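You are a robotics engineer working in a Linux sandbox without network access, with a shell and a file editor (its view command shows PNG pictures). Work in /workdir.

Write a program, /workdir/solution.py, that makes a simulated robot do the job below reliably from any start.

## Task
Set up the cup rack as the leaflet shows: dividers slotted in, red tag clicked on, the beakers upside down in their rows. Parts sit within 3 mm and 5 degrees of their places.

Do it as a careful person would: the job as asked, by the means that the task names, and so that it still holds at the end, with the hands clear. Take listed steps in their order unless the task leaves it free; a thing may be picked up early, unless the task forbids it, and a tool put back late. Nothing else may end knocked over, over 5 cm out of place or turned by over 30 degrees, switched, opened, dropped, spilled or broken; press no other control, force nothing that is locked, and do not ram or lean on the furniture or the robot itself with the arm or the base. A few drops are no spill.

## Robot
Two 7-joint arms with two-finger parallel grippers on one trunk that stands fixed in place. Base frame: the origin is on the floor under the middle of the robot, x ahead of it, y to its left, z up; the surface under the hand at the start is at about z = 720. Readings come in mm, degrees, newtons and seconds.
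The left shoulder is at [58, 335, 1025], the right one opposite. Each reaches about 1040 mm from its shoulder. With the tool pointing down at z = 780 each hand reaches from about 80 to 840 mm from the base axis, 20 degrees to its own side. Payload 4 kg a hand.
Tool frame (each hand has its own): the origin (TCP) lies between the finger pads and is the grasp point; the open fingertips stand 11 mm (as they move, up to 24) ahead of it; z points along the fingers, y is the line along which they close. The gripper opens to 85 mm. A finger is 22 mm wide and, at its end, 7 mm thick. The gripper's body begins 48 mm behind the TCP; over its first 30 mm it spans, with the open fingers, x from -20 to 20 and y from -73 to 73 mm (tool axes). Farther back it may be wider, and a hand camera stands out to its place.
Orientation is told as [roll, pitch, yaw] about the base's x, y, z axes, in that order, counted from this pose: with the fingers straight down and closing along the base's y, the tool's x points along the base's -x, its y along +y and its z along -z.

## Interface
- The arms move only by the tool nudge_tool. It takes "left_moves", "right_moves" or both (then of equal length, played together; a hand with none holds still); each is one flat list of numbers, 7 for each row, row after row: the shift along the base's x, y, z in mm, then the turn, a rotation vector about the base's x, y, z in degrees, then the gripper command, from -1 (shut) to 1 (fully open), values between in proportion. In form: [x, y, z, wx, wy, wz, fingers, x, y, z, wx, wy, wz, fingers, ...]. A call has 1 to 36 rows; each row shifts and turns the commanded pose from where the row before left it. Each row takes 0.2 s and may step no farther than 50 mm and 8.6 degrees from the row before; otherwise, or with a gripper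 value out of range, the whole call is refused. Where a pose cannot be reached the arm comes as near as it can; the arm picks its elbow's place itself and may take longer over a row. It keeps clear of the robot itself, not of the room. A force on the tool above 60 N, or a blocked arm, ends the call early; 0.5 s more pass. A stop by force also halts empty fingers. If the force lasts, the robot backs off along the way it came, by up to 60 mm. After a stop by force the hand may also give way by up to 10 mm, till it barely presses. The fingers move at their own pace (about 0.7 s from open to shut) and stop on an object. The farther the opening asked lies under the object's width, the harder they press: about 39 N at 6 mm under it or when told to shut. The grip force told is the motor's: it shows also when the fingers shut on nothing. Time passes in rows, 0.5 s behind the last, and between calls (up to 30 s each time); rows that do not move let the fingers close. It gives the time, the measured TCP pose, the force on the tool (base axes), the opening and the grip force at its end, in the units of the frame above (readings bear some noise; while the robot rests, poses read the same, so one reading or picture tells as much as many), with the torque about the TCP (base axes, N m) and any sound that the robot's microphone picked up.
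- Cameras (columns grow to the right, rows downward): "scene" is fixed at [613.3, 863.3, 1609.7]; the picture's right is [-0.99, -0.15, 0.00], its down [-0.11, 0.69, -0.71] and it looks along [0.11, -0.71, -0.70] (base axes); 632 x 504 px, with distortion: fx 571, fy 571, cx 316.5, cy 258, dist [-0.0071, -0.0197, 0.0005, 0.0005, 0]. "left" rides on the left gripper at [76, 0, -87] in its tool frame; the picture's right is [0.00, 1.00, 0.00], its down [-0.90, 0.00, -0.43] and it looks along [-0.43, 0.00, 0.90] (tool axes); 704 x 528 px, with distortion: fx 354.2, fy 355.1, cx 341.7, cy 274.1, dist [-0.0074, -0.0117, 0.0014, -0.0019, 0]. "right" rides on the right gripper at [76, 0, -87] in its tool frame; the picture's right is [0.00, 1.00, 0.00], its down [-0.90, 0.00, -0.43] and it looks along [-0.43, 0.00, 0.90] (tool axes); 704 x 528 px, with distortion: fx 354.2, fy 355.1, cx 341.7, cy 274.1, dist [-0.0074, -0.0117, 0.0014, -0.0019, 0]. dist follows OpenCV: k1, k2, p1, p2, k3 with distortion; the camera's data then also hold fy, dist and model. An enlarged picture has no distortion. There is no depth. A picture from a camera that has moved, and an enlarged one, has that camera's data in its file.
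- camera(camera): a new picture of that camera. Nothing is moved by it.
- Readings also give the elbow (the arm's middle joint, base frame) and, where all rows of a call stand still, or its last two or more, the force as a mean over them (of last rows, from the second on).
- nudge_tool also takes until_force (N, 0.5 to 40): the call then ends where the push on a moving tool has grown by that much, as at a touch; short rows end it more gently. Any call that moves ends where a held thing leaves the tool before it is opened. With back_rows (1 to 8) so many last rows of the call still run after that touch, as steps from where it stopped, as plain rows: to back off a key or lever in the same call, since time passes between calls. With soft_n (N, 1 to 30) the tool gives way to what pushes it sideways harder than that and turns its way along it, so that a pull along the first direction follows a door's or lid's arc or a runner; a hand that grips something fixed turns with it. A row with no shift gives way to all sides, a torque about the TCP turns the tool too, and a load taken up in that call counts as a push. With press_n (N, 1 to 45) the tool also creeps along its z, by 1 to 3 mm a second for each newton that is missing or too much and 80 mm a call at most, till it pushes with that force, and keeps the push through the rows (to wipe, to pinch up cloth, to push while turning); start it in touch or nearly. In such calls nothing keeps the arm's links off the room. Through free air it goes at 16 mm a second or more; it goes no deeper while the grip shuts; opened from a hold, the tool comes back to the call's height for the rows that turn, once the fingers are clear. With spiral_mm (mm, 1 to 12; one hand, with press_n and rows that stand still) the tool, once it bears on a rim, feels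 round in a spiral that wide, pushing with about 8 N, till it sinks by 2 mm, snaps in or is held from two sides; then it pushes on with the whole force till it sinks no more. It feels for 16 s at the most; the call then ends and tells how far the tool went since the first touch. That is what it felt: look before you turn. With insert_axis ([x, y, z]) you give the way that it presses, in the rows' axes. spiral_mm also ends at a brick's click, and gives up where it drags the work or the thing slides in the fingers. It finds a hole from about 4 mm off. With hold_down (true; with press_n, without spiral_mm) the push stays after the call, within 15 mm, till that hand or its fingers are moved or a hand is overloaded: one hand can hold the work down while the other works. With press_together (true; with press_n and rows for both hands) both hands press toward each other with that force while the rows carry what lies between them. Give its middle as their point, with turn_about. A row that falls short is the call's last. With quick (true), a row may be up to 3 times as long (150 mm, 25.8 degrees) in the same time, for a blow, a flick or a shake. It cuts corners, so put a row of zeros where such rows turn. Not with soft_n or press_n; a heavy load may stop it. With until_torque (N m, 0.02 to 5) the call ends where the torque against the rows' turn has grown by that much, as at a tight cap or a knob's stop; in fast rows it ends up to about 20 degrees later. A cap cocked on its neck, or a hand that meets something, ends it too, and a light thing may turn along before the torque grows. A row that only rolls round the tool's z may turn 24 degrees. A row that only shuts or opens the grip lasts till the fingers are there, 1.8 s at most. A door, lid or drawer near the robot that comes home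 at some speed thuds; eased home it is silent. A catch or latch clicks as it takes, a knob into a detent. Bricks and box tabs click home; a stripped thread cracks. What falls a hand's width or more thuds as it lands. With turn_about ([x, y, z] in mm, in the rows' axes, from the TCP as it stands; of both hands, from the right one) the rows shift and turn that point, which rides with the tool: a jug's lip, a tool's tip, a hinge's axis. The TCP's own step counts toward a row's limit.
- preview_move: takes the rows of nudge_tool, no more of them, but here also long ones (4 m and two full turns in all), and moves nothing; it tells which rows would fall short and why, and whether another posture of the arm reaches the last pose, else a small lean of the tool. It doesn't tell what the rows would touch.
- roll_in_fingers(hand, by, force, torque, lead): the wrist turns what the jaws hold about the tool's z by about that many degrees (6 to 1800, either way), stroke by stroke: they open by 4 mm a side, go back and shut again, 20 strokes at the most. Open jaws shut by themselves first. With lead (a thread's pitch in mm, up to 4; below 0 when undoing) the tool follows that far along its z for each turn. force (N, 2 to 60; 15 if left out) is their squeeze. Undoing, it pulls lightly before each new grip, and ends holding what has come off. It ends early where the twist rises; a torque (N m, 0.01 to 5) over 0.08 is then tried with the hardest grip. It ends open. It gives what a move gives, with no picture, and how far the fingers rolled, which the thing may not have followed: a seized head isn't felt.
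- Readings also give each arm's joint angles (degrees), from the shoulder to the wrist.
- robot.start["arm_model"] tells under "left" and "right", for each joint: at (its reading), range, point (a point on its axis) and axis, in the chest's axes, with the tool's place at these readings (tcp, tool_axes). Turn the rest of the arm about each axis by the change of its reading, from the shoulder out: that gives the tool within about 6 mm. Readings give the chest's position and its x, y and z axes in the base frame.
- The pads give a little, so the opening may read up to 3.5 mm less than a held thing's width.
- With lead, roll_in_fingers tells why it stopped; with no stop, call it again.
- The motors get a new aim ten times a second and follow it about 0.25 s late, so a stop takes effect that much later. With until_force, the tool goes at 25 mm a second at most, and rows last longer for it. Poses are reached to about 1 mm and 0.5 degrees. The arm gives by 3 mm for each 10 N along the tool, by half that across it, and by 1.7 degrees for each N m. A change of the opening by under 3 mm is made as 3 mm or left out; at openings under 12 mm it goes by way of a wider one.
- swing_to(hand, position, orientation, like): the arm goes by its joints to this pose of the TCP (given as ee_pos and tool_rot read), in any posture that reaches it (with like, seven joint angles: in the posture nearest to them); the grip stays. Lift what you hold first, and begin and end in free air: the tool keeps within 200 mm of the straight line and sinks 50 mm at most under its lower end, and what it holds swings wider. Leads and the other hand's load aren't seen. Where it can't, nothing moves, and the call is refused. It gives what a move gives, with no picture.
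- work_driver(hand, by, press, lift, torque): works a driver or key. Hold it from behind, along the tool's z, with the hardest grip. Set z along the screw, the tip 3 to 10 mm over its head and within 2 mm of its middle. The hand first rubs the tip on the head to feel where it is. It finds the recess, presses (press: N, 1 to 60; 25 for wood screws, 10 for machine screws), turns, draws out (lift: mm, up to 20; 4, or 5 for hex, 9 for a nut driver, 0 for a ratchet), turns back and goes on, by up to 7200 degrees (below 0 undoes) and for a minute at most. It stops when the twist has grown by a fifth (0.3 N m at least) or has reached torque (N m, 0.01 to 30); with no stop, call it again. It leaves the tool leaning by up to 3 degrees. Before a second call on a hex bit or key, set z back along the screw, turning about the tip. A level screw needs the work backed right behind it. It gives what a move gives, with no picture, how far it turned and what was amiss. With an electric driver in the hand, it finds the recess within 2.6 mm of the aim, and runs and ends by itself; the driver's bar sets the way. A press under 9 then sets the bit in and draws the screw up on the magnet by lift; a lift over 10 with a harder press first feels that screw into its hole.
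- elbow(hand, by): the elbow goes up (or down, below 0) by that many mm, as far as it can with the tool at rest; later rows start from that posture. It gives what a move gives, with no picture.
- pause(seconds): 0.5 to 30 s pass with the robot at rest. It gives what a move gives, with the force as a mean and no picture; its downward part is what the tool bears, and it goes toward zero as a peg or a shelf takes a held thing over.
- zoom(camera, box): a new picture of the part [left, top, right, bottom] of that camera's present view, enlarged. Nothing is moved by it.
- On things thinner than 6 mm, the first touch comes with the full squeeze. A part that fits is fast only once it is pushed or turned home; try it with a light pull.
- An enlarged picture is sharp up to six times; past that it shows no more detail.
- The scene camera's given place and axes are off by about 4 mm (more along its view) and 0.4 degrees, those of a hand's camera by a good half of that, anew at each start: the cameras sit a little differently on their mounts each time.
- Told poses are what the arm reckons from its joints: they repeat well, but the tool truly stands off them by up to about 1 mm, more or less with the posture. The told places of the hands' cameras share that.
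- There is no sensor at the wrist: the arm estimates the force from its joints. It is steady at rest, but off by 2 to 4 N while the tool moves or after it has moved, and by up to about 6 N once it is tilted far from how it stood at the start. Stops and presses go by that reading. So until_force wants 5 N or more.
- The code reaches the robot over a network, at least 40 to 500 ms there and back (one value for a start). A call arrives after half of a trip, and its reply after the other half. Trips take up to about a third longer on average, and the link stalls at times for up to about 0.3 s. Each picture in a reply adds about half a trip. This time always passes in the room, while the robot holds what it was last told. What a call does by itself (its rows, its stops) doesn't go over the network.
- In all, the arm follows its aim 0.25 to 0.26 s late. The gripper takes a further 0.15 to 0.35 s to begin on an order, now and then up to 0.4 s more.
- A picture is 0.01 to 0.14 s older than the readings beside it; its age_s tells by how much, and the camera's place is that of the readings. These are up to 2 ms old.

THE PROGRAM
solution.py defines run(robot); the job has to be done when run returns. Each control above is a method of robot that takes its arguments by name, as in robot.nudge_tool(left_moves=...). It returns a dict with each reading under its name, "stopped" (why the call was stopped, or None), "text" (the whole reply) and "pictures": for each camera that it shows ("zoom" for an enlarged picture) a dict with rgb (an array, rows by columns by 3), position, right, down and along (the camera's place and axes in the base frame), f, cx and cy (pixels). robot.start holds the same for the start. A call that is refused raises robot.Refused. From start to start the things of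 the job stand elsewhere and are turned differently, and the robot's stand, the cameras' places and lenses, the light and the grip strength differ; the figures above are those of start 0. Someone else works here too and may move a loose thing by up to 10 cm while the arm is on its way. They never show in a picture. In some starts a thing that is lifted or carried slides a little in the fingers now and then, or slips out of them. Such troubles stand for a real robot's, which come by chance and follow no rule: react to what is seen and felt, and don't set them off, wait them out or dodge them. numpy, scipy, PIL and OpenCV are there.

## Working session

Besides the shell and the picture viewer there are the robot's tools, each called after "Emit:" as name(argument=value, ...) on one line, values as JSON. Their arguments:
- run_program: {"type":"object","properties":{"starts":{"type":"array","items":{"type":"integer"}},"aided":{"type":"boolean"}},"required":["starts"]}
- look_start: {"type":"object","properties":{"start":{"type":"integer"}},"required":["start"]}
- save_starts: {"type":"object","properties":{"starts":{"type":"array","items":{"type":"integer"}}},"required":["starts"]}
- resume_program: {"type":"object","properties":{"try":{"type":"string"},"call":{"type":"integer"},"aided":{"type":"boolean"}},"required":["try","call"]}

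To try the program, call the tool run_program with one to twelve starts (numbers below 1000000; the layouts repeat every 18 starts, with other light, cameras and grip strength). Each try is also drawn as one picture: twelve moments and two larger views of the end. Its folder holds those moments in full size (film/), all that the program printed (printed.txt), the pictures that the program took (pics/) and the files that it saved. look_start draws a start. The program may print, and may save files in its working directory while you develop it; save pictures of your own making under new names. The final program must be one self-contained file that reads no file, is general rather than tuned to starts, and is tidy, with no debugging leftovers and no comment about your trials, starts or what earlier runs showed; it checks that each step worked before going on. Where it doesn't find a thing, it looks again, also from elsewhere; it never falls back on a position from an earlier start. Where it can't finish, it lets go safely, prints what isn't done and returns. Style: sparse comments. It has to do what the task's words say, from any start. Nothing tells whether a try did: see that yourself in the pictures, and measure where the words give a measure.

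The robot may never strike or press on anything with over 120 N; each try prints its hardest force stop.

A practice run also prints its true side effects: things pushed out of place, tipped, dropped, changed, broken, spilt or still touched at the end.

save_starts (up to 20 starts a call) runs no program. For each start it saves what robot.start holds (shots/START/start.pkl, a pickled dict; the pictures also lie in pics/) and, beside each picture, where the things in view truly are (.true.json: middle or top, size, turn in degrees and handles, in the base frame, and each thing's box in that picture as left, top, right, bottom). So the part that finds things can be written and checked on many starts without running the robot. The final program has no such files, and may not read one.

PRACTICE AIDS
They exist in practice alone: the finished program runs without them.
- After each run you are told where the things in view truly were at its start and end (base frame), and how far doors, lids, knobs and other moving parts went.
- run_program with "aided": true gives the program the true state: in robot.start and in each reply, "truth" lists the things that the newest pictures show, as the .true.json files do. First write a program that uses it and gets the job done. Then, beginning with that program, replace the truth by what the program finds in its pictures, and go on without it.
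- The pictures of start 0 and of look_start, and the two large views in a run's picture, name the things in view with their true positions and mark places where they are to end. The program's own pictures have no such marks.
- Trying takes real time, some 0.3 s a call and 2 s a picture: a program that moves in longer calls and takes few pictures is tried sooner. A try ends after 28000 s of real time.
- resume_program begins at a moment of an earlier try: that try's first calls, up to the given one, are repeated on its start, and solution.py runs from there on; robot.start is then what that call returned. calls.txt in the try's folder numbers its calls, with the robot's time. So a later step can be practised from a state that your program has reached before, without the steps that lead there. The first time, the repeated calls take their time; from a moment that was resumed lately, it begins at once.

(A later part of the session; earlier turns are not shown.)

```bash
cd /workdir; cat dev/src/i_job.py
```

```text
# ---------------------------------------------------------------- handling parts

# Expected errors along and about a part's own axes: as it is held, and as it sits in the rack.
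HELD = {**dict.fromkeys(DIVIDERS, (6, 0.7, 6, 0.2, 5, 0.3)), **dict.fromkeys(ROWS, (4, 4, 2, 0, 0, 0)), "tag": (1, 3, 3, 8, 0.5, 0.5)}
SEATED = {**dict.fromkeys(DIVIDERS, (0.2, 0.5, 4, 0.5, 2, 0.2)), **dict.fromkeys(ROWS, (4, 4, 0.5, 0, 0, 0)), "tag": (2, 2, 3, 2, 2, 2)}
DOWN = [0.0, 0.0, -1.0]


@dataclass(eq=False)
class Load:
    """A part in the fingers; unless it was a stray, with its former pose and the tool's poses from there."""
    arm: Arm
    part: Part
    hold: Hold
    origin: np.ndarray = None
    path: list = None

    @property
    def held(self):
        return self.arm.width > self.hold.width - min(4, 0.4 * self.hold.width)

    @property
    def pose(self):
        return self.arm.pose @ inverse(self.hold.pose)


class Hands(Survey):
    """Takes, carries and lets go of parts."""

    def __init__(self, robot):
        super().__init__(robot)
        self.load = None

    def grip(self, arm, part, hold):
        """Goes the last bit to the part and closes on it."""
        grasp = part.pose @ hold.pose @ frame(1.2 * part.stray * Z)
        self.reach(arm, [grasp], SLOW, until_force=8)
        self.move(arm, [grasp], opening=hold.squeeze)
        if not hold.width - min(6, 0.6 * hold.width) < arm.width < hold.width + 2.5 + 3 * part.stray:
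            raise Trouble("the fingers did not close on it")
        self.load = Load(arm, part, replace(hold, pose=inverse(part.pose) @ arm.pose, width=arm.width))
        arm.hanging = overhang(part, hold)

    def take(self, ways):
        """Picks a part up and brings it over its goal; gives that goal, or None if no way is open."""
        way = ways and self.approach(ways, ways[0].about[2].opening)
        if not way:
            return None
        world, arm, (part, goal, hold) = self.world, way.arm, way.about
        freedom = (4, 4, 2, 0, 0, 0) if part.kind in ROWS and not part.stray else STANDING
        pose, share = fit_part([self.view(arm)], part, freedom, (6, 4, 2), world.solids(part)[1:], level=True)
        log("take", part.kind, arm.side, f"cost {way.cost:.1f}", show(part.pose), "->", show(pose), f"share {share:.2f}", "hold", show(hold.pose), hold.width)  #DBG
        if share > 0.55:
            part.pose = pose
        elif not part.stray:
            raise Trouble("it is no longer where it was")
        grasp = part.pose @ hold.pose
        world.tried.append(grasp)
        self.reach(arm, [backed(grasp, 30)], opening=hold.opening)
        self.grip(arm, part, hold)
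        rise = 0 if almost_there(part, goal) else headroom(world, part, hold, way.poses[2:5])
        path = [raised(pose, rise) for pose in way.poses[2:5]]
        path[0] = frame((grasp - way.poses[1])[:3, 3] * [1, 1, 0]) @ path[0]
        world.loose.remove(part)
        self.hints[part.kind] = [part.place]
        if not part.stray:
            self.load.origin, self.load.path = part.pose, path
            if part.kind in DIVIDERS and not self.in_rack(part.place):
                world.clips += clip_solids(part.pose)
        log("  gripped at", self.clock)  #DBG
        self.reach(arm, [raised(grasp, min(50 if part.stray else 15, path[0][2, 3] - grasp[2, 3]))], SLOW, until_force=25)
        world.tried.pop()
        self.reach(arm, path, LADEN)
        return goal

    def take_anyhow(self, part, goals):
        """Takes a part with whatever hold there is; where there is none, draws it into the open."""
        goal = self.take(transfers(self.world, self.arms, part, goals, list(any_holds(part, self.world.solids(part)))))
        if goal is not None:
            return goal
        way = self.approach(drags(self.world, self.arms, part), 0)
        if way is None:
            raise Trouble("no arm can get at it")
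        arm, (_, touch, end) = way.arm, way.poses
        log("drag", show(touch), (end - touch)[:3, 3])  #DBG
        self.reach(arm, [raised(touch, 15)])
        self.move(arm, [raised(touch, -5)], SLOW, until_force=5)
        self.move(arm, [frame((end - touch)[:3, 3]) @ arm.aim], SLOW, press_n=7, insert_axis=DOWN)
        self.reach(arm, [raised(arm.aim, 40)], LADEN)
        self.hints[part.kind] = [part.place + (end - touch)[:3, 3]]
        raise Trouble("it had to be drawn into the open first")

    def hand_over(self, goals):
        """Passes the load to the other hand, which takes it as it has to be put in."""
        load, part = self.load, self.load.part
        giver, taker = load.arm, self.other(load.arm)
        self.rest(taker)
        pose, hold = meeting(self.world, giver, taker, part, load.hold, goals)
        log("hand over", show(pose), show(hold.pose))  #DBG
        for arm, tool in ((giver, pose @ load.hold.pose), (taker, pose @ hold.pose @ frame(-130 * Z))):
            way = plan(self.world, [Way(arm, [tool])], self.arms, firm=True, swings=False)
            if way is None:
                raise Trouble("the hands can't meet")
            self.enter(way, FULL_OPENING if arm is taker else None)
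        views = [self.view(giver), self.view(taker)]
        part.pose, share = fit_from_afar(lambda at: fit_part(views, replace(part, pose=at), part.freedom(5), (8, 5, 3)),
                                         load.pose, part.freedom(9), 0.7)
        log("  in the air", show(inverse(load.pose) @ part.pose), share)  #DBG
        if share < 0.35:
            raise Trouble("it is not in the fingers as it should be")
        part.pose, _ = fit_part(views[1:], part, (1.5, 1.5, 1.5, 0, 0, 0), (4, 3))
        self.reach(taker, [part.pose @ hold.pose @ frame(-45 * Z)], LADEN, hold.opening + 12, until_force=8)
        self.grip(taker, part, hold)
        self.move(giver, [giver.aim], opening=min(load.hold.opening + 10, FULL_OPENING))
        giver.hanging = 0.0
        self.reach(giver, [giver.aim @ frame(-60 * Z)], (10, 2))
        self.move(giver, [giver.aim @ frame(-60 * Z)])
        self.rest(giver)

    def carry(self, goals):
        """Brings the load over one of the goals; gives that goal, or None if its arm can't."""
        arm, part, hold = self.load.arm, self.load.part, self.load.hold
        cost_at = hold_costs(self.world, part)
        ways = [Way(arm, [raised(aloft(arm, part, goal, hold), 25), goal @ hold.pose], cost_at(arm, goal, hold), goal) for goal in goals]
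        way = self.approach([way for way in ways if way.cost < np.inf])
        return way and way.about

    def lower(self, target, by, force):
        """Lowers the held part towards a height over its target; gives the height at which it ends."""
        arm = self.load.arm
        self.move(arm, [raised(arm.aim, target[2, 3] + by - arm.aim[2, 3])], SLOW, until_force=force)
        if not self.load.held:
            raise Trouble("it left the fingers")
        return arm.pose[2, 3] - target[2, 3]

    def feel_in(self, target):
        """Feels for the slot under the part; gives the height at which it ends, infinite if it slid off to the side."""
        arm = self.load.arm
        self.move(arm, [arm.aim], press_n=12, spiral_mm=3, insert_axis=DOWN)
        miss = arm.pose[:3, 3] - target[:3, 3]
        return miss[2] if np.linalg.norm(miss[:2]) < 5 else np.inf

    def release(self):
        arm, opening = self.load.arm, self.load.hold.opening
        push = arm.pose[2, 3] - arm.aim[2, 3]
        if push > 3:
            self.move(arm, [raised(arm.aim, push - 1.5)], SLOW)
        self.move(arm, [arm.aim], opening=opening)
        self.load, arm.hanging = None, 0.0
        self.reach(arm, [backed(arm.aim, 30)], (10, 2))
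        self.reach(arm, [clear_of(arm, raised(arm.aim, 10), 0)])

    def set_down(self, goal):
        """Lets the held part go on the table or a tray."""
        arm, kind = self.load.arm, self.load.part.kind
        target = goal @ self.load.hold.pose
        self.reach(arm, [raised(target, arm.aim[2, 3] - target[2, 3]), raised(target, 25)], LADEN, until_force=10)
        if self.lower(target, -2, 7) > 8 and kind in DIVIDERS:
            self.feel_in(target)
        self.hints[kind] = [goal[:3, 3]]
        self.release()

    def put_back(self):
        """Returns the load the way it came; a stray, or what can't be returned, is set down where it is."""
        load, arm = self.load, self.load.arm
        path, load.path = load.path, None
        self.hints[load.part.kind] = [load.pose[:3, 3] * [1, 1, 0] + (TABLE + 15) * Z]
        if load.held and path:
            passed = np.argmin([np.dot(apart(arm.aim, pose), (1, 3)) for pose in path])
            self.reach(arm, [raised(arm.aim, max(0, path[passed][2, 3] - arm.aim[2, 3])), *path[passed::-1]], LADEN)
            return self.set_down(load.origin)
        if load.held:
            self.move(arm, [raised(arm.aim, TABLE - load.part.outskirts(load.pose)[:, 2].min())], SLOW, until_force=6)
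        self.release()

    def clear_hands(self):
        """Puts back what is still held, and lifts the open hands."""
        if self.load:
            self.put_back()
        for arm in self.arms:
            arm.hanging = 0.0
            if lifted(arm.aim)[2, 3] > arm.aim[2, 3] + 1:
                self.move(arm, [arm.aim], opening=min(max(arm.opening, arm.width + 10), FULL_OPENING))
                self.reach(arm, [backed(arm.aim, 20), clear_of(arm, backed(arm.aim, 25), 0)], LADEN)


# ---------------------------------------------------------------- the job

class Job(Hands):
    def refit_rack(self, view, screens=()):
        """The rack as this view shows it; its mesh and rim may mislead a single fit."""
        world = self.world
        screens = [p.solid() for p in world.loose + world.seated()] + list(screens)
        for shifts in ((-5, 0, 5), range(-15, 16, 5)):
            fits = [fit_rack(view, world.rack @ frame(shift), screens) for shift in grid(shifts, shifts, [0])]
            pose, share = max(fits, key=lambda f: f[1] - 0.005 * apart(f[0], world.rack)[0])
            if share > 0.65:
                break
        log("  rack", show(pose), f"share {share:.2f}")  #DBG
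        return pose if share > 0.5 else None

    def side_view(self, arm, points, across):
        """Brings the other hand's camera to where it sees the points, roughly along `across`."""
        other, target = self.other(arm), points.mean(0)
        screens = arm.solids() + self.world.solids()

        def drawback(eye):
            sight = unit(target - eye)
            return 10 * hidden(eye, points, screens, 2).mean() + 6 * (1 - abs(sight @ across)) + np.linalg.norm(target - eye) / 200

        ways = []
        for azimuth, slant, distance in itertools.product(range(0, 360, 15), (30, 45, 58, 70), (260, 350, 450, 600)):
            eye = target - distance * tool_pose(target, azimuth, slant)[:3, 2]
            poses = [aimed(eye, target, azimuth + turn) for turn in (-22, 0, 22)]
            poses = [p for p in poses if in_reach(other, [p]) and lifted(p)[2, 3] == p[2, 3]]
            ways += [Way(other, [p], cost) for cost in ([drawback(eye)] if poses else []) for p in poses]
        way = plan(self.world, ways, self.arms, firm=True, spare=np.vstack([arm.now, arm.now - 60 * Z]), swings=False)
        pixel = other.lens.project(local(other.pose, target))
        aiming = (abs(pixel / other.lens.size - [0.5, 0.35]) < 0.3).all()
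        log("  side view", way and (way.poses[0][:3, 3], round(way.cost, 1)), "now", aiming, round(drawback(apply(other.pose, CAMERA)), 1))  #DBG
        if way and not (aiming and drawback(apply(other.pose, CAMERA)) < way.cost):
            self.enter(way, FULL_OPENING)

    def rack_views(self, arm, part):
        """Views of a part near the rack, which is measured anew: the hand's own, and for flat parts the other's."""
        world, views = self.world, [self.view(arm)]
        rack = self.refit_rack(views[0], [part.solid()])
        if rack is None:
            raise Trouble("the rack is no longer where it was")
        world.rack = rack
        if part.kind not in ROWS:
            points = part.outskirts()
            view = self.view(self.other(arm), np.vstack([points + 25 * Z, points - 50 * Z]))
            seen = self.refit_rack(view, [part.solid()]) if view.shows(points).mean() > 0.25 else None
            if seen is not None:
                view.shift(rack @ inverse(seen))
                views.append(view)
        return views

    def sight_held(self):
        """Measures how the part sits in the fingers."""
        load, arm, part = self.load, self.load.arm, self.load.part
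        part.pose, freedom = load.pose, np.array(HELD[part.kind])
        if part.kind not in ROWS:
            self.side_view(arm, part.outskirts(), arm.pose[:3, 1])
        views = self.rack_views(arm, part)
        pose, share = fit_from_afar(lambda at: fit_part(views, replace(part, pose=at), freedom, (8, 5, 3, 1.5)), part.pose, 2 * freedom, 0.65)
        if part.kind not in ROWS and len(views) == 1:
            # One view tells little about the distance.
            sight = unit(part.place - views[0].eye)
            pose = frame((part.place - pose[:3, 3]) @ sight * sight) @ pose
        log("  held", show(inverse(part.pose) @ pose), f"share {share:.2f} views {len(views)}")  #DBG
        if share < 0.45 or not load.held:
            raise Trouble("it is not in the fingers as it should be")
        part.pose, load.hold.pose = pose, inverse(pose) @ arm.pose

    def press_home(self):
        """Pushes the tag harder and harder, giving way to the side, till it is heard to snap."""
        arm = self.load.arm
        start, idle = arm.aim, arm.force
        for _ in range(10):
            push = arm.force - idle
            reply = self.move(arm, [frame((*0.15 * push[:2], -3)) @ arm.aim], (1.5, 2))
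            snapped = any(word in heard(reply) for word in ("snap", "click"))
            if snapped or reply["stopped"] or arm.force[2] - idle[2] > 50:
                break
        self.move(arm, [placed_at(start, arm.pose[:3, 3])], SLOW)
        return snapped

    def insert(self, goal):
        """Lowers the held part into its seat; tells whether it went home."""
        arm, kind = self.load.arm, self.load.part.kind
        target = goal @ self.load.hold.pose
        height = arm.aim[2, 3] - target[2, 3]
        over = raised(target, min(height, 25 if kind == "tag" else 52))
        self.reach(arm, [raised(target, height), over], LADEN)
        if kind in ROWS:
            if height > 10 and self.lower(target, 6, 8) > 9:
                return False
            self.settle(arm, target)
            return self.lower(target, -3, 7) < 6
        self.settle(arm, over)
        height = self.lower(target, -2, 8)
        for _ in range(2):
            height = self.feel_in(target) if 8 < height < np.inf else height
        log("  height", height)  #DBG
        return height <= 8 and (self.press_home() if kind == "tag" else self.lower(target, -8, 18) < 7)

    def goals(self, seat):
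        return [self.world.rack @ seat.pose @ turn for turn in alike(seat.kind)]

    def ways_to(self, seat, parts):
        goals = [(0.0, goal) for goal in self.goals(seat)]
        return [way for part in parts for way in transfers(self.world, self.arms, part, goals, holds(seat.kind))]

    def effort(self, seat, tag):
        way = None if tag.stray else plan(self.world, self.ways_to(seat, [tag]), self.arms)
        return way.cost if way else np.inf

    def ready_tag(self, seat):
        """Finds the tag, and lays it otherwise if it can't well be brought onto the tongue as it lies."""
        world = self.world
        for tries_left in (3, 2, 1, 0):
            world.loose = [p for p in world.loose if p.kind != "tag"]
            tag = self.find("tag")
            if tag is None:
                raise Trouble("it was not found")
            effort = self.effort(seat, tag)
            log("effort", effort)  #DBG
            if effort < 10 or not tries_left:
                return
            world.loose.remove(tag)
            spots = [np.array([x, y, TABLE + 6]) for x, y, _ in apply(world.rack, grid((-90, -20, 25), [-150], [0]))]
            spots = [tag.place] * (not tag.stray) + [p for p in spots if clearance(p + 10 * Z, world.solids()[1:]) > 12]
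            poses = [frame(spot, (heading(world.rack[:3, 0]) + turn) * Z) @ frame(turn=90 * X) for spot in spots for turn in range(0, 360, 30)]
            efforts = [self.effort(seat, Part("tag", pose)) for pose in poses]
            world.loose.append(tag)
            log("efforts", np.reshape(efforts, (-1, 12)))  #DBG
            goals = [(efforts[k], poses[k] @ turn) for k in np.argsort(efforts)[:10] if efforts[k] < effort - 2 for turn in alike("tag")]
            if not goals:
                return
            self.set_down(self.take_anyhow(tag, goals))

    def fetch(self, seat):
        """Brings a part over the seat, one that is in the way first; gives the pose that it is to have there."""
        if seat.kind == "tag":
            self.ready_tag(seat)
        parts = self.loose([seat.kind])
        parts = [p for p in parts if p.stray or self.in_rack(p.place)][:1] or parts
        goal = self.take(self.ways_to(seat, parts))
        if goal is None and parts and seat.kind != "tag":
            parts[0].stray = True
            self.take_anyhow(parts[0], [(0.0, parts[0].pose)])
            for _ in range(3):
                self.hand_over(self.goals(seat))
                goal = self.carry(self.goals(seat))
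                if goal is not None:
                    break
        if goal is None:
            raise Trouble("no arm can bring it there" if parts else "it was not found")
        self.load.part.stray = False
        self.load.arm.hanging = overhang(self.load.part, self.load.hold)
        return goal

    def fill(self, seat):
        world = self.world
        inside = inverse(world.rack) @ self.fetch(seat)
        arm, part = self.load.arm, self.load.part
        for _ in range(3):
            over = arm.aim
            self.sight_held()
            if self.insert(world.rack @ inside):
                break
            self.reach(arm, [raised(arm.aim, over[2, 3] - arm.aim[2, 3])], (10, 2))
        else:
            raise Trouble("it does not go in")
        self.release()
        part.pose = world.rack @ inside
        self.hints[seat.kind] = [part.place]
        views = self.rack_views(arm, part)
        part.pose = world.rack @ inside
        pose, share = fit_part(views, part, SEATED[seat.kind], (6, 4, 2), [] if seat.kind in ROWS else world.solids())
        shift, turn = apart(part.pose, pose)
        log("seated", seat.name, show(inverse(world.rack @ seat.pose) @ pose), f"share {share:.2f}")  #DBG
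        if share < 0.5:
            raise Trouble("it is not to be seen in its place")
        if seat.kind in ROWS and shift > 1.9:
            part.pose = pose
            world.loose.append(part)
            return
        seat.filled = True

    def recover(self, seat):
        """Frees the hands and takes stock of the rack and of the parts that are due."""
        self.clear_hands()
        self.locate_rack(self.world.rack[:3, 3])
        if seat.kind == "tag":
            return
        kinds = ROWS if seat.kind in ROWS else DIVIDERS
        self.world.loose = [p for p in self.world.loose if not self.in_rack(p.place)]
        if kinds == ROWS:
            self.note(self.world.rack[:3, 3] + 60 * Z, kinds)
        self.note(self.stores[kinds], kinds)
        for kind in sorted(kinds, key=lambda k: k != seat.kind):
            while self.missing([kind]) > 0 and self.find(kind):
                pass

    def complete(self, seat):
        troubled = False
        troubled = globals().pop("RECOVER", False)  #DBG
        for _ in range(10):
            try:
                if troubled:
                    self.recover(seat)
                self.fill(seat)
                troubled = False
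            except Trouble as trouble:
                print(f"{seat.name}: {trouble}")
                log(f"TROUBLE {seat.name}: {trouble}")  #DBG
                checkpoint(self, "trouble")  #DBG
                troubled = True
            if seat.filled:
                return
        raise Trouble(f"the {seat.name} could not be put in")
```

```bash
cd /workdir; cat dev/x_all.py dev/x_drop.py dev/x_dbg.py dev/build.py dev/lib.py dev/rep.py dev/rep2.py dev/ed.py
```

```text
def audit(job):
    """true errors, in aided runs"""
    w = job.world
    view = job.look_down(w.rack[:3, 3] + 60 * Z)
    arm = min(job.arms, key=lambda a: np.linalg.norm(apply(a.pose, CAMERA) - view.eye))
    rack = job.refit_rack(view)
    truth = {}
    for x in (-70, 70):
        pts = apply(w.rack, grid((x - 50, x + 50), (-90, 90), [80]))
        px = view.project(pts)
        r = job.call("zoom", camera=arm.side, box=[int(v) for v in np.r_[np.maximum(px.min(0), 0), np.minimum(px.max(0), view.size - 1)]])
        t = r.get("truth") or []
        for k in (t.get("things", []) if isinstance(t, dict) else t): truth[tuple(k["centre"])] = k
    div = [np.array(c) for c, k in truth.items() if "divider" in k["name"]]
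    if len(div) == 5:
        true = frame((*np.mean(div, 0)[:2], TABLE), heading(w.rack[:3, 0]) * Z)
        out = []
        for s in w.seats[6:]:
            p, share = fit_part([view], Part(s.kind, rack @ s.pose), SEATED[s.kind], (6, 4, 2))
            mine = local(rack @ s.pose, p[:3, 3])[:2]
            c = min((local(true @ s.pose, c) for c, k in truth.items() if "beaker" in k["name"]), key=np.linalg.norm)
            out.append(f"{np.linalg.norm(c):.1f}")
            log("audit", s.name, "true", c, "mine", mine)
        log("TRUE", " ".join(out))

def run(robot):
    import traceback, sys
    try:
        job = begin(robot)
        for seat in job.world.seats:
            if not seat.filled:
                checkpoint(job)
                job.complete(seat)
                if globals().get("UNTIL") == seat.name: return
        audit(job)
        for arm in job.arms:
            job.rest(arm)
    except Exception:
        traceback.print_exc(file=sys.stdout)

# artificial slips: DROPS maps a seat name to the share of the carry at which the part is let go
_reach, _fill = Hands.reach, Job.fill
def fill(self, seat):
    self.seat_name = seat.name
    return _fill(self, seat)
def reach(self, arm, poses, pace=FREE, opening=None, **options):
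    name = getattr(self, 'seat_name', None)
    if self.load and self.load.path is poses and name in DROPS:
        share = DROPS.pop(name)
        if share is None: share = np.random.default_rng(int(abs(self.robot.start['left_ee_pos'][0]) * 10) + self.calls).uniform(0, 3)
        k = min(int(share), 2)
        stop = between(([arm.aim] + poses)[k], poses[k], share - k)
        _reach(self, arm, poses[:k] + [stop], pace)
        log('DROP', name, share, show(self.load.pose))
        squeeze = arm.opening
        self.move(arm, [arm.aim], opening=arm.width + 12)
        self.move(arm, [arm.aim], opening=squeeze)
        raise Trouble('artificial drop')
    return _reach(self, arm, poses, pace, opening, **options)
Hands.reach, Job.fill = reach, fill

import pickle as _pk, copy as _cp
def _plain(o):
    if isinstance(o, (list, tuple)): return type(o)(map(_plain, o))
    if isinstance(o, dict): return {k: _plain(v) for k, v in o.items()}
    if isinstance(o, ConvexHull): return {'__hull': o.points}
    if type(o).__name__ in ('Part', 'Seat', 'Solid', 'World', 'Arm', 'View', 'Job'):
        return {'__c': type(o).__name__, 'd': {k: _plain(v) for k, v in o.__dict__.items() if k not in ('robot', 'rgb', 'layers')}}
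    return o
def _rich(o):
    if isinstance(o, (list, tuple)): return type(o)(map(_rich, o))
    if isinstance(o, dict):
        if '__hull' in o: return ConvexHull(o['__hull'])
        if '__c' in o:
            x = object.__new__(globals()[o['__c']]); x.__dict__.update(_rich(o['d'])); return x
        return {k: _rich(v) for k, v in o.items()}
    return o
def checkpoint(job, name='state'):
    d = _plain(job); load = d['d']['load']
    d['d']['load'] = load and dict(arm=job.arms.index(load.arm), part=_plain(load.part), hold=load.hold.__dict__, origin=load.origin, path=load.path)
    d['d']['troubled'] = name != 'state'
    _pk.dump(d, open(f'{name}_{job.calls:03d}.pkl', 'wb')); log(f'CHECKPOINT {job.calls}')
_fit, _fits = fit, [0]
def fit(sight, pose, freedom, reaches, level=False, slack=0.0):
    out, share = _fit(sight, pose, freedom, reaches, level, slack)
    if _fits[0]: return out, share
    for view, edges in sight(out):
        if getattr(view, 'n', None) is None or not len(edges.points): continue
        if not hasattr(view, 'im'): view.im = np.ascontiguousarray(view.rgb[..., ::-1]).astype(np.uint8)
        for u, v in view.project(apply(out, edges.points)):
            cv2.circle(view.im, (int(u * 16), int(v * 16)), 9, (0, 255, 255) if edges.layer != 'log' else (0, 0, 255), -1, cv2.LINE_AA, 4)
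        cv2.imwrite(f'fit_{view.n:03d}.jpg', view.im, [cv2.IMWRITE_JPEG_QUALITY, 92])
    return out, share
_afar = fit_from_afar
def fit_from_afar(fit_from, pose, spread, enough):
    _fits[0] += 1
    out = _afar(fit_from, pose, spread, enough)
    _fits[0] -= 1
    fit_from(out[0])
    return out
def begin(robot):
    if globals().get('STATE'):
        import base64
        job = _rich(_pk.loads(base64.b64decode(STATE))); job.robot = robot
        for a in job.arms:
            a.read(robot.start)
            if apart(a.aim, a.pose)[0] > 8: a.aim, a.opening = a.pose, a.width
        if job.load:
            l = job.load; job.load = Load(job.arms[l['arm']], l['part'], Hold(**l['hold']), l['origin'], l['path'])
        if getattr(job, 'troubled', False): globals()['RECOVER'] = True
        job.calls = 0
        return job
    job = Job(robot)
    job.take_stock()
    return job
_refit = Job.refit_rack
def refit_rack(self, view, screens=()):
    _fits[0] += 1
    pose = _refit(self, view, screens)
    _fits[0] -= 1
    if pose is not None: fit_rack(view, pose, [p.solid() for p in self.world.loose + self.world.seated()] + list(screens), reaches=(1,))
    return pose
Job.refit_rack = refit_rack
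import glob,sys,re,base64
args=sys.argv[1:]
final='--final' in args
state=[a for a in args if a.endswith('.pkl')]
extra=[a for a in args if a.endswith('.py')]
s=''.join(open(f).read() for f in sorted(glob.glob('/workdir/dev/src/*.py'))+([] if final else ['/workdir/dev/x_dbg.py'])+extra)
if final: s=''.join(l for l in s.splitlines(True) if not l.rstrip().endswith('#DBG'))
if state: s+='\nSTATE = %r\n'%base64.b64encode(open(state[0],'rb').read())
for a in args:
    if '=' in a: s+='\n'+a+'\n'
compile(s,'solution.py','exec')
open('/workdir/solution.py','w').write(s)
print(len(s.splitlines()),'lines')
import glob,json,pickle,sys,os,time
for f in sorted(glob.glob('/workdir/dev/src/*.py')): exec(compile(open(f).read(),f,'exec'))
sys.path.insert(0,'/workdir/dev')
from mont import mont
from base import load
def yaw(P): return round(float(heading(P[:3,0])),2)
def draw(view,items,im=None,s=1):
    if im is None:
        im=np.ascontiguousarray(view.rgb[...,::-1]).astype(np.uint8)
        if s!=1: im=cv2.resize(im,None,fx=s,fy=s,interpolation=cv2.INTER_CUBIC)
    for pts,c in items:
        for u,v in (view.project(pts)+0.5)*s-0.5:
            if abs(u)<5000 and abs(v)<5000: cv2.circle(im,(int(u*16),int(v*16)),10,c,-1,cv2.LINE_AA,4)
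    return im
def part_pts(view,p):
    e=ring_edges(p.kind) if p.kind in ROWS else outline(view,p.kind,p.pose)
    return apply(p.pose,e.points)
def offline(path, joints=None):
    d=pickle.load(open(path,'rb'))
    class R:
        start=d['start']
        class Refused(Exception): pass
    b=(globals().get('Job') or Survey)(R)
    w=b.world
    w.rack,w.tray=d['rack'],d['tray']; w.loose=[Part(k,p) for k,p in d['loose']]; w.room=ConvexHull(d['room'])
    for a,q in zip(b.arms,joints or d['joints']): setq(a,q)
    return b
def setq(a,q):
    a.joints=np.array(q,float); a.pose=a.aim=a.chain(a.joints[None])[0][0]
def why(b,ways):
    for arm in b.arms:
        own=[w for w in ways if w.arm is arm and in_reach(arm,w.poses)]
        if not own: continue
        tried,tr,reached=led(arm,own)
        o=b.other(arm)
        c,near,beads=track_costs(b.world,arm,tr,o.beads(o.joints))
        for k,w in enumerate(tried):
            print(arm.side,w.poses[0][:3,3].round(),k%2,'reach',reached[k],'cost %.1f'%c[k],'near %.0f'%near[k],'slack %.0f'%arm.slack(tr[k]).min(),'room %.0f'%(-b.world.outside(beads[k])+15-BEAD_RADII).min(),'trunk %.0f'%(TRUNK[0].distance(beads[k])-BEAD_RADII).min(),'step %.0f'%abs(np.diff(tr[k],axis=0)).max(),tr[k,-1].round())
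exec(open('/workdir/dev/x_dbg.py').read().split('def checkpoint')[0])
def state(run,i=-1):
    return _rich(pickle.load(open(sorted(glob.glob(f'/workdir/runs/{run}/state_*.pkl'))[i],'rb')))
def desc(w):
    e=lambda p: Rotation.from_matrix(p[:3,:3]@np.diag([1.,-1,-1])).as_euler('ZYX',degrees=True)[:2].round()
    return w and f"{w.arm.side[0]} c{w.cost:.1f} {e(w.poses[1])}->{e(w.poses[-1])} at {w.poses[-1][:3,3].round()}{' SWING' if w.posture is not None else ''}"
log=print
import re
def joints_at(job,run,call):
    for l in open(f'/workdir/runs/{run}/log.txt'):
        if l.startswith('  #') and 'q [' in l:
            if int(l[3:].split()[0])>call: break
            setq(job.arms['right' in l[:30]],[float(x) for x in re.search(r'q \[(.*?)\]',l).group(1).split()])
def views_of(run, job=None):
    """views by call number"""
    calls=[l.split() for l in open(f'/workdir/runs/{run}/calls.txt')]
    calls=[(int(c[0]),c[3]) for c in calls if len(c)>3 and c[3] in('zoom','camera')]
    pics=[p for p in sorted(glob.glob(f'/workdir/runs/{run}/pics/*.png')) if not os.path.basename(p).startswith('000')]
    calls=calls[-len(pics):]
    return {n:p for (n,_),p in zip(calls,pics)}
def try_study(world,kind,place,views,out=None):
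    search=Silhouettes(world,kind,np.array(place,float)); screens=world.solids()[1:]
    turns = [frame(turn=90 * k * Y) for k in range(4)] if kind == "tag" else [np.eye(4), frame(turn=180 * X)]
    for v in views:
        t=time.time(); search.add(v); pose,vote=search.best()
        print(' ',show(pose),f'{vote:.2f} {time.time()-t:.1f}s')
        if len(search.views)>1:
            verdicts = sorted((judge(search.views, Part(kind, pose @ turn, True), screens) for turn in turns), key=lambda v: -v[2])
            print('     ', show(verdicts[0][0].pose), [(float(round(v[1], 2)), float(round(v[2], 1))) for v in verdicts])
    p=world.settled(verdicts[0][0]); print('  =>',show(p.pose),p.stray)
    if out:
        fs=[]
        for i,v in enumerate(views):
            cv2.imwrite(f'/tmp/s{i}.png',draw(v,[(apply(p.pose,outline(v,kind,p.pose).points),(0,255,255))])); fs.append(f'/tmp/s{i}.png')
        os.system(f'python3 /workdir/dev/mont.py {out} {min(len(fs),3)} 0.8 '+' '.join(fs))
    return p
def true_view(job,path):
    """a saved picture with the camera error and jaws of the arm that took it"""
    pic=load(path); v=View(pic); log_=open(os.path.dirname(path)+'/../calls.txt').read()
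    best=None
    for arm in job.arms:
        lens=frame(arm.lens.eye); lens[:3,:3]=arm.lens.axes
        cam=frame(v.eye); cam[:3,:3]=v.axes
        tool=cam@inverse(lens)
        if best is None or SIDE_OF.get(path)==arm.side: best=(arm,tool)
    arm,tool=best
    return View(pic,tool[:3,:3]@arm.camera_error,jaw_solids(tool,85) if 'zoom' not in path else [])
SIDE_OF={}
def run_views(run,job,ns):
    V=views_of(run); side={}; last='left'
    for l in open(f'/workdir/runs/{run}/log.txt'):
        if l.startswith('  #'): side[int(l[3:].split()[0])+1]=l.split()[3]
    for n in ns: SIDE_OF[V[n]]=side.get(n,'left')
    return [true_view(job,V[n]) for n in ns]
import sys,glob,re
for d in sorted(sum([glob.glob(f'/workdir/runs/{a}*') for a in sys.argv[1:]],[])):
    L=open(d+'/log.txt').read().splitlines()
    print('==',d.split('/')[-1], [l for l in L if l.startswith('  #')][-1][:14])
    offs=[]; g=0
    for i,l in enumerate(L):
        if l.startswith('seated'):
            v=eval(re.search(r'\[.*?\]',l).group(0)); sh=float(l[-4:])
            n=l.split(' [')[0][7:]
            offs.append(f"{n.split()[0][0]}{n.split()[1][0] if 'beaker' not in n else ''}{(v[0]**2+v[1]**2)**.5:.1f}"+(f"/z{v[2]:.1f}" if 'beaker' not in n else '')+(f"({sh})" if sh<0.8 else ''))
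        if l.startswith('  gripped'): g=float(l.split()[-1])
        if 'left the tool' in l and l.startswith('  #'): print('    slip after',round(float(l.split()[1])-g,1),'s')
        if 'it sank and bears' in l: offs.append('SPIRAL'); continue
        if l.startswith(('TROUBLE','TRUE')) and 'left the tool' not in l or l.startswith('  #') and 'left the tool' in l or ('heard' in l and 'snap' not in l) or (l.startswith('  #') and 'stopped' in l and 'as much as was asked' not in l):
            print('   ',re.sub(r'q \[.*?\]','',l)[:200])
        if l.startswith('  held'):
            v=eval(re.search(r'\[.*?\]',l).group(0)); r=eval(re.findall(r'\[.*?\]',l)[1])
            if max(map(abs,v))>3.5 or max(map(abs,r))>3 or float(l.split("share")[1][:5])<0.75: print('   ',l)
    print('   ',' '.join(offs))
    p=open(d+'/printed.txt').read()
    if 'Traceback' in p: print('   ',p.strip().splitlines()[-3:])
import sys,glob,re
for d in sorted(sum([glob.glob(f'/workdir/runs/{a}*') for a in sys.argv[1:]],[])):
    L=open(d+'/log.txt').read().splitlines()
    print('==',d.split('/')[-1], [l for l in L if l.startswith('  #')][-1][:14])
    n=0; on=False
    rnd=lambda s: re.sub(r'(-?\d+)\.\d+',r'\1',s).replace(', ',',').replace(' ypr ','')
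    for l in L:
        if l.startswith('  #'): n=int(l[3:].split()[0])
        if l.startswith('DROP'): print(f'  #{n}',rnd(l.split(' ypr')[0])); on=True
        elif l.startswith('TROUBLE') and 'artificial' not in l: print(f'    #{n} !',l.split(': ',1)[1][:90].replace('hand did not arrive','')); on=True
        elif on and l.startswith('found'): print('     ',rnd(l.split(' mouth')[0]))
        elif on and l.startswith('drag'): print('      drag',rnd(l[l.rindex('['):]))
        elif on and l.startswith('hand over'): print('      hand over')
        elif on and l.startswith('seated'): print('      OK',l[7:].split(' [')[0]); on=False
    p=open(d+'/printed.txt').read()
    if 'Traceback' in p: print('   ',p.strip().splitlines()[-3:])
def sub(f,a,b,n=1):
    f='/workdir/dev/src/'+f
    s=open(f).read(); assert s.count(a)>=1,(f,a); open(f,'w').write(s.replace(a,b,n))
```

```bash
cd /workdir; cp -r dev/src dev/src_024; python3 dev/rep2.py 024_ | head -150; sed -n '/#70 /,/#95 /p' runs/024_start0/log.txt | cut -c1-260
```

```text
== 024_start0   #761 2369.8 
  #15 DROP back long divider 2 [744,201,806]
      OK back long divider
  #57 DROP front long divider 1 [714,344,806]
      found long [717,342,743][177,-0,-35] stray
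      hand over
    #88 ! the fingers did not close on it
      found long [560,-41,721][108,0,-90] stray
      found short [699,384,741][-1,-0,89] stray
      found short [730,276,745][-178,0,0] 
      hand over
      OK front long divider
    #198 ! it does not go in
      found short [747,-41,793][-0,0,-0] stray
      found short [730,278,745][1,-0,-0] 
    #256 ! it does not go in
      found short [705,-39,779][-7,6,-3] stray
      found short [729,277,745][-178,0,0] 
    #313 ! it does not go in
      found short [700,-30,774][171,-9,179] stray
      found short [729,277,745][-178,0,0] 
      hand over
      hand over
      hand over
    #388 ! no arm can bring it there
      found short [617,-37,769][46,12,103] stray
      found short [692,8,731][-95,-1,89] stray
      hand over
      hand over
      OK right short divider
    #457 ! it is not to be seen in its place
      found short [691,8,728][-94,-0,90] stray
      found short [735,-38,777][-8,-13,-0] stray
      hand over
    #522 ! it does not go in
      found short [767,-42,773][-175,3,90] stray
      found short [696,-48,769][-175,4,-90] stray
      hand over
      hand over
      hand over
    #584 ! the fingers did not close on it
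      found short [667,98,761][75,-11,-89] stray
      found short [684,106,760][78,-10,-90] stray
      hand over
    #637 ! the rack is no longer where it was
      found short [659,42,747][-104,10,-89] stray
      found short [689,-27,773][-13,-12,177] stray
      hand over
      OK right short divider
    #695 ! it is not to be seen in its place
      found short [753,-43,786][-14,-13,-179] stray
      found short [817,-117,749][-159,-6,28] stray
      hand over
    #761 ! it does not go in
    ['  File "solution.py", line 2056, in complete', '    raise Trouble(f"the {seat.name} could not be put in")', '<run_path>.Trouble: the right short divider could not be put in']
== 024_start1   #170 356.4 m
  #17 DROP back long divider 2 [737,206,806]
      found long [716,413,746][179,0,-0] 
      OK back long divider
  #65 DROP front long divider 2 [688,100,807]
      found long [661,98,757][-73,11,93] stray
      hand over
      OK front long divider
  #143 DROP middle short divider 0 [762,295,774]
      OK middle short divider
== 024_start2   #230 532.9 m
  #15 DROP back long divider 0 [712,359,762]
      OK back long divider
  #57 DROP front long divider 2 [702,116,807]
      OK front long divider
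  #118 DROP middle short divider 2 [728,9,806]
      found short [724,9,767][179,-0,-179] stray
      hand over
    #183 ! it does not go in
      found short [716,-6,774][-1,-10,-179] stray
      hand over
      OK middle short divider
== 024_start3   #178 348.9 m
  #15 DROP back long divider 0 [724,368,786]
      OK back long divider
  #52 DROP front long divider 2 [703,78,806]
      OK front long divider
  #116 DROP middle short divider 0 [762,254,804]
      found short [762,233,741][4,-0,88] stray
      hand over
      hand over
      OK middle short divider
== 024_start4   #303 667.5 m
  #15 DROP back long divider 1 [742,307,806]
      found long [732,300,769][-18,-0,90] stray
      found short [761,330,745][-0,0,-0] 
      found short [761,249,745][-0,-0,0] 
    #85 ! the left  (stopped in row 7 (left hand): the force on the tool changed 
      found long [732,301,768][-18,0,89] stray
      found short [762,250,745][-0,0,0] 
      found short [761,329,745][-0,0,0] 
      found short [762,288,745][179,0,-0] 
      hand over
      hand over
      OK back long divider
  #199 DROP front long divider 0 [725,370,780]
      found long [724,388,741][178,-0,91] stray
      hand over
      OK front long divider
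  #276 DROP middle short divider 0 [761,291,792]
      OK middle short divider
== 024_start5   #183 384.8 m
  #15 DROP back long divider 2 [753,70,806]
      OK back long divider
  #55 DROP front long divider 1 [705,186,806]
      found long [717,208,770][144,1,92] stray
      found short [750,254,745][-0,0,-0] 
      found short [750,213,745][179,-0,-0] 
      hand over
      OK front long divider
  #156 DROP middle short divider 0 [751,253,761]
      OK middle short divider
== 024_start6   #216 504.0 m
  #15 DROP back long divider 1 [736,247,806]
      found long [725,234,768][152,-0,-89] stray
      found short [765,278,746][-179,0,0] 
      found short [765,199,746][-179,0,0] 
      found short [765,239,746][-179,-0,-0] 
      hand over
      OK back long divider
  #92 DROP front long divider 2 [713,141,806]
      found long [713,166,737][-1,0,-90] stray
      hand over
      OK front long divider
  #170 DROP middle short divider 1 [757,195,806]
      found short [763,216,740][-179,0,93] stray
      hand over
      OK middle short divider
== 024_start7   #261 662.8 m
  #18 DROP back long divider 2 [673,-389,807]
      found long [641,-381,761][-103,12,97] stray
      hand over
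      hand over
      OK back long divider
  #87 DROP front long divider 1 [781,-238,808]
      found long [781,-237,768][-66,-0,89] stray
      found short [785,-289,745][134,0,-0] 
      found short [814,-262,745][-45,0,-0] 
      hand over
      hand over
      hand over
    #165 ! no arm can bring it there
      found long [569,-345,764][-108,12,68] stray
      OK front long divider
  #228 DROP middle short divider 0 [784,-290,767]
```

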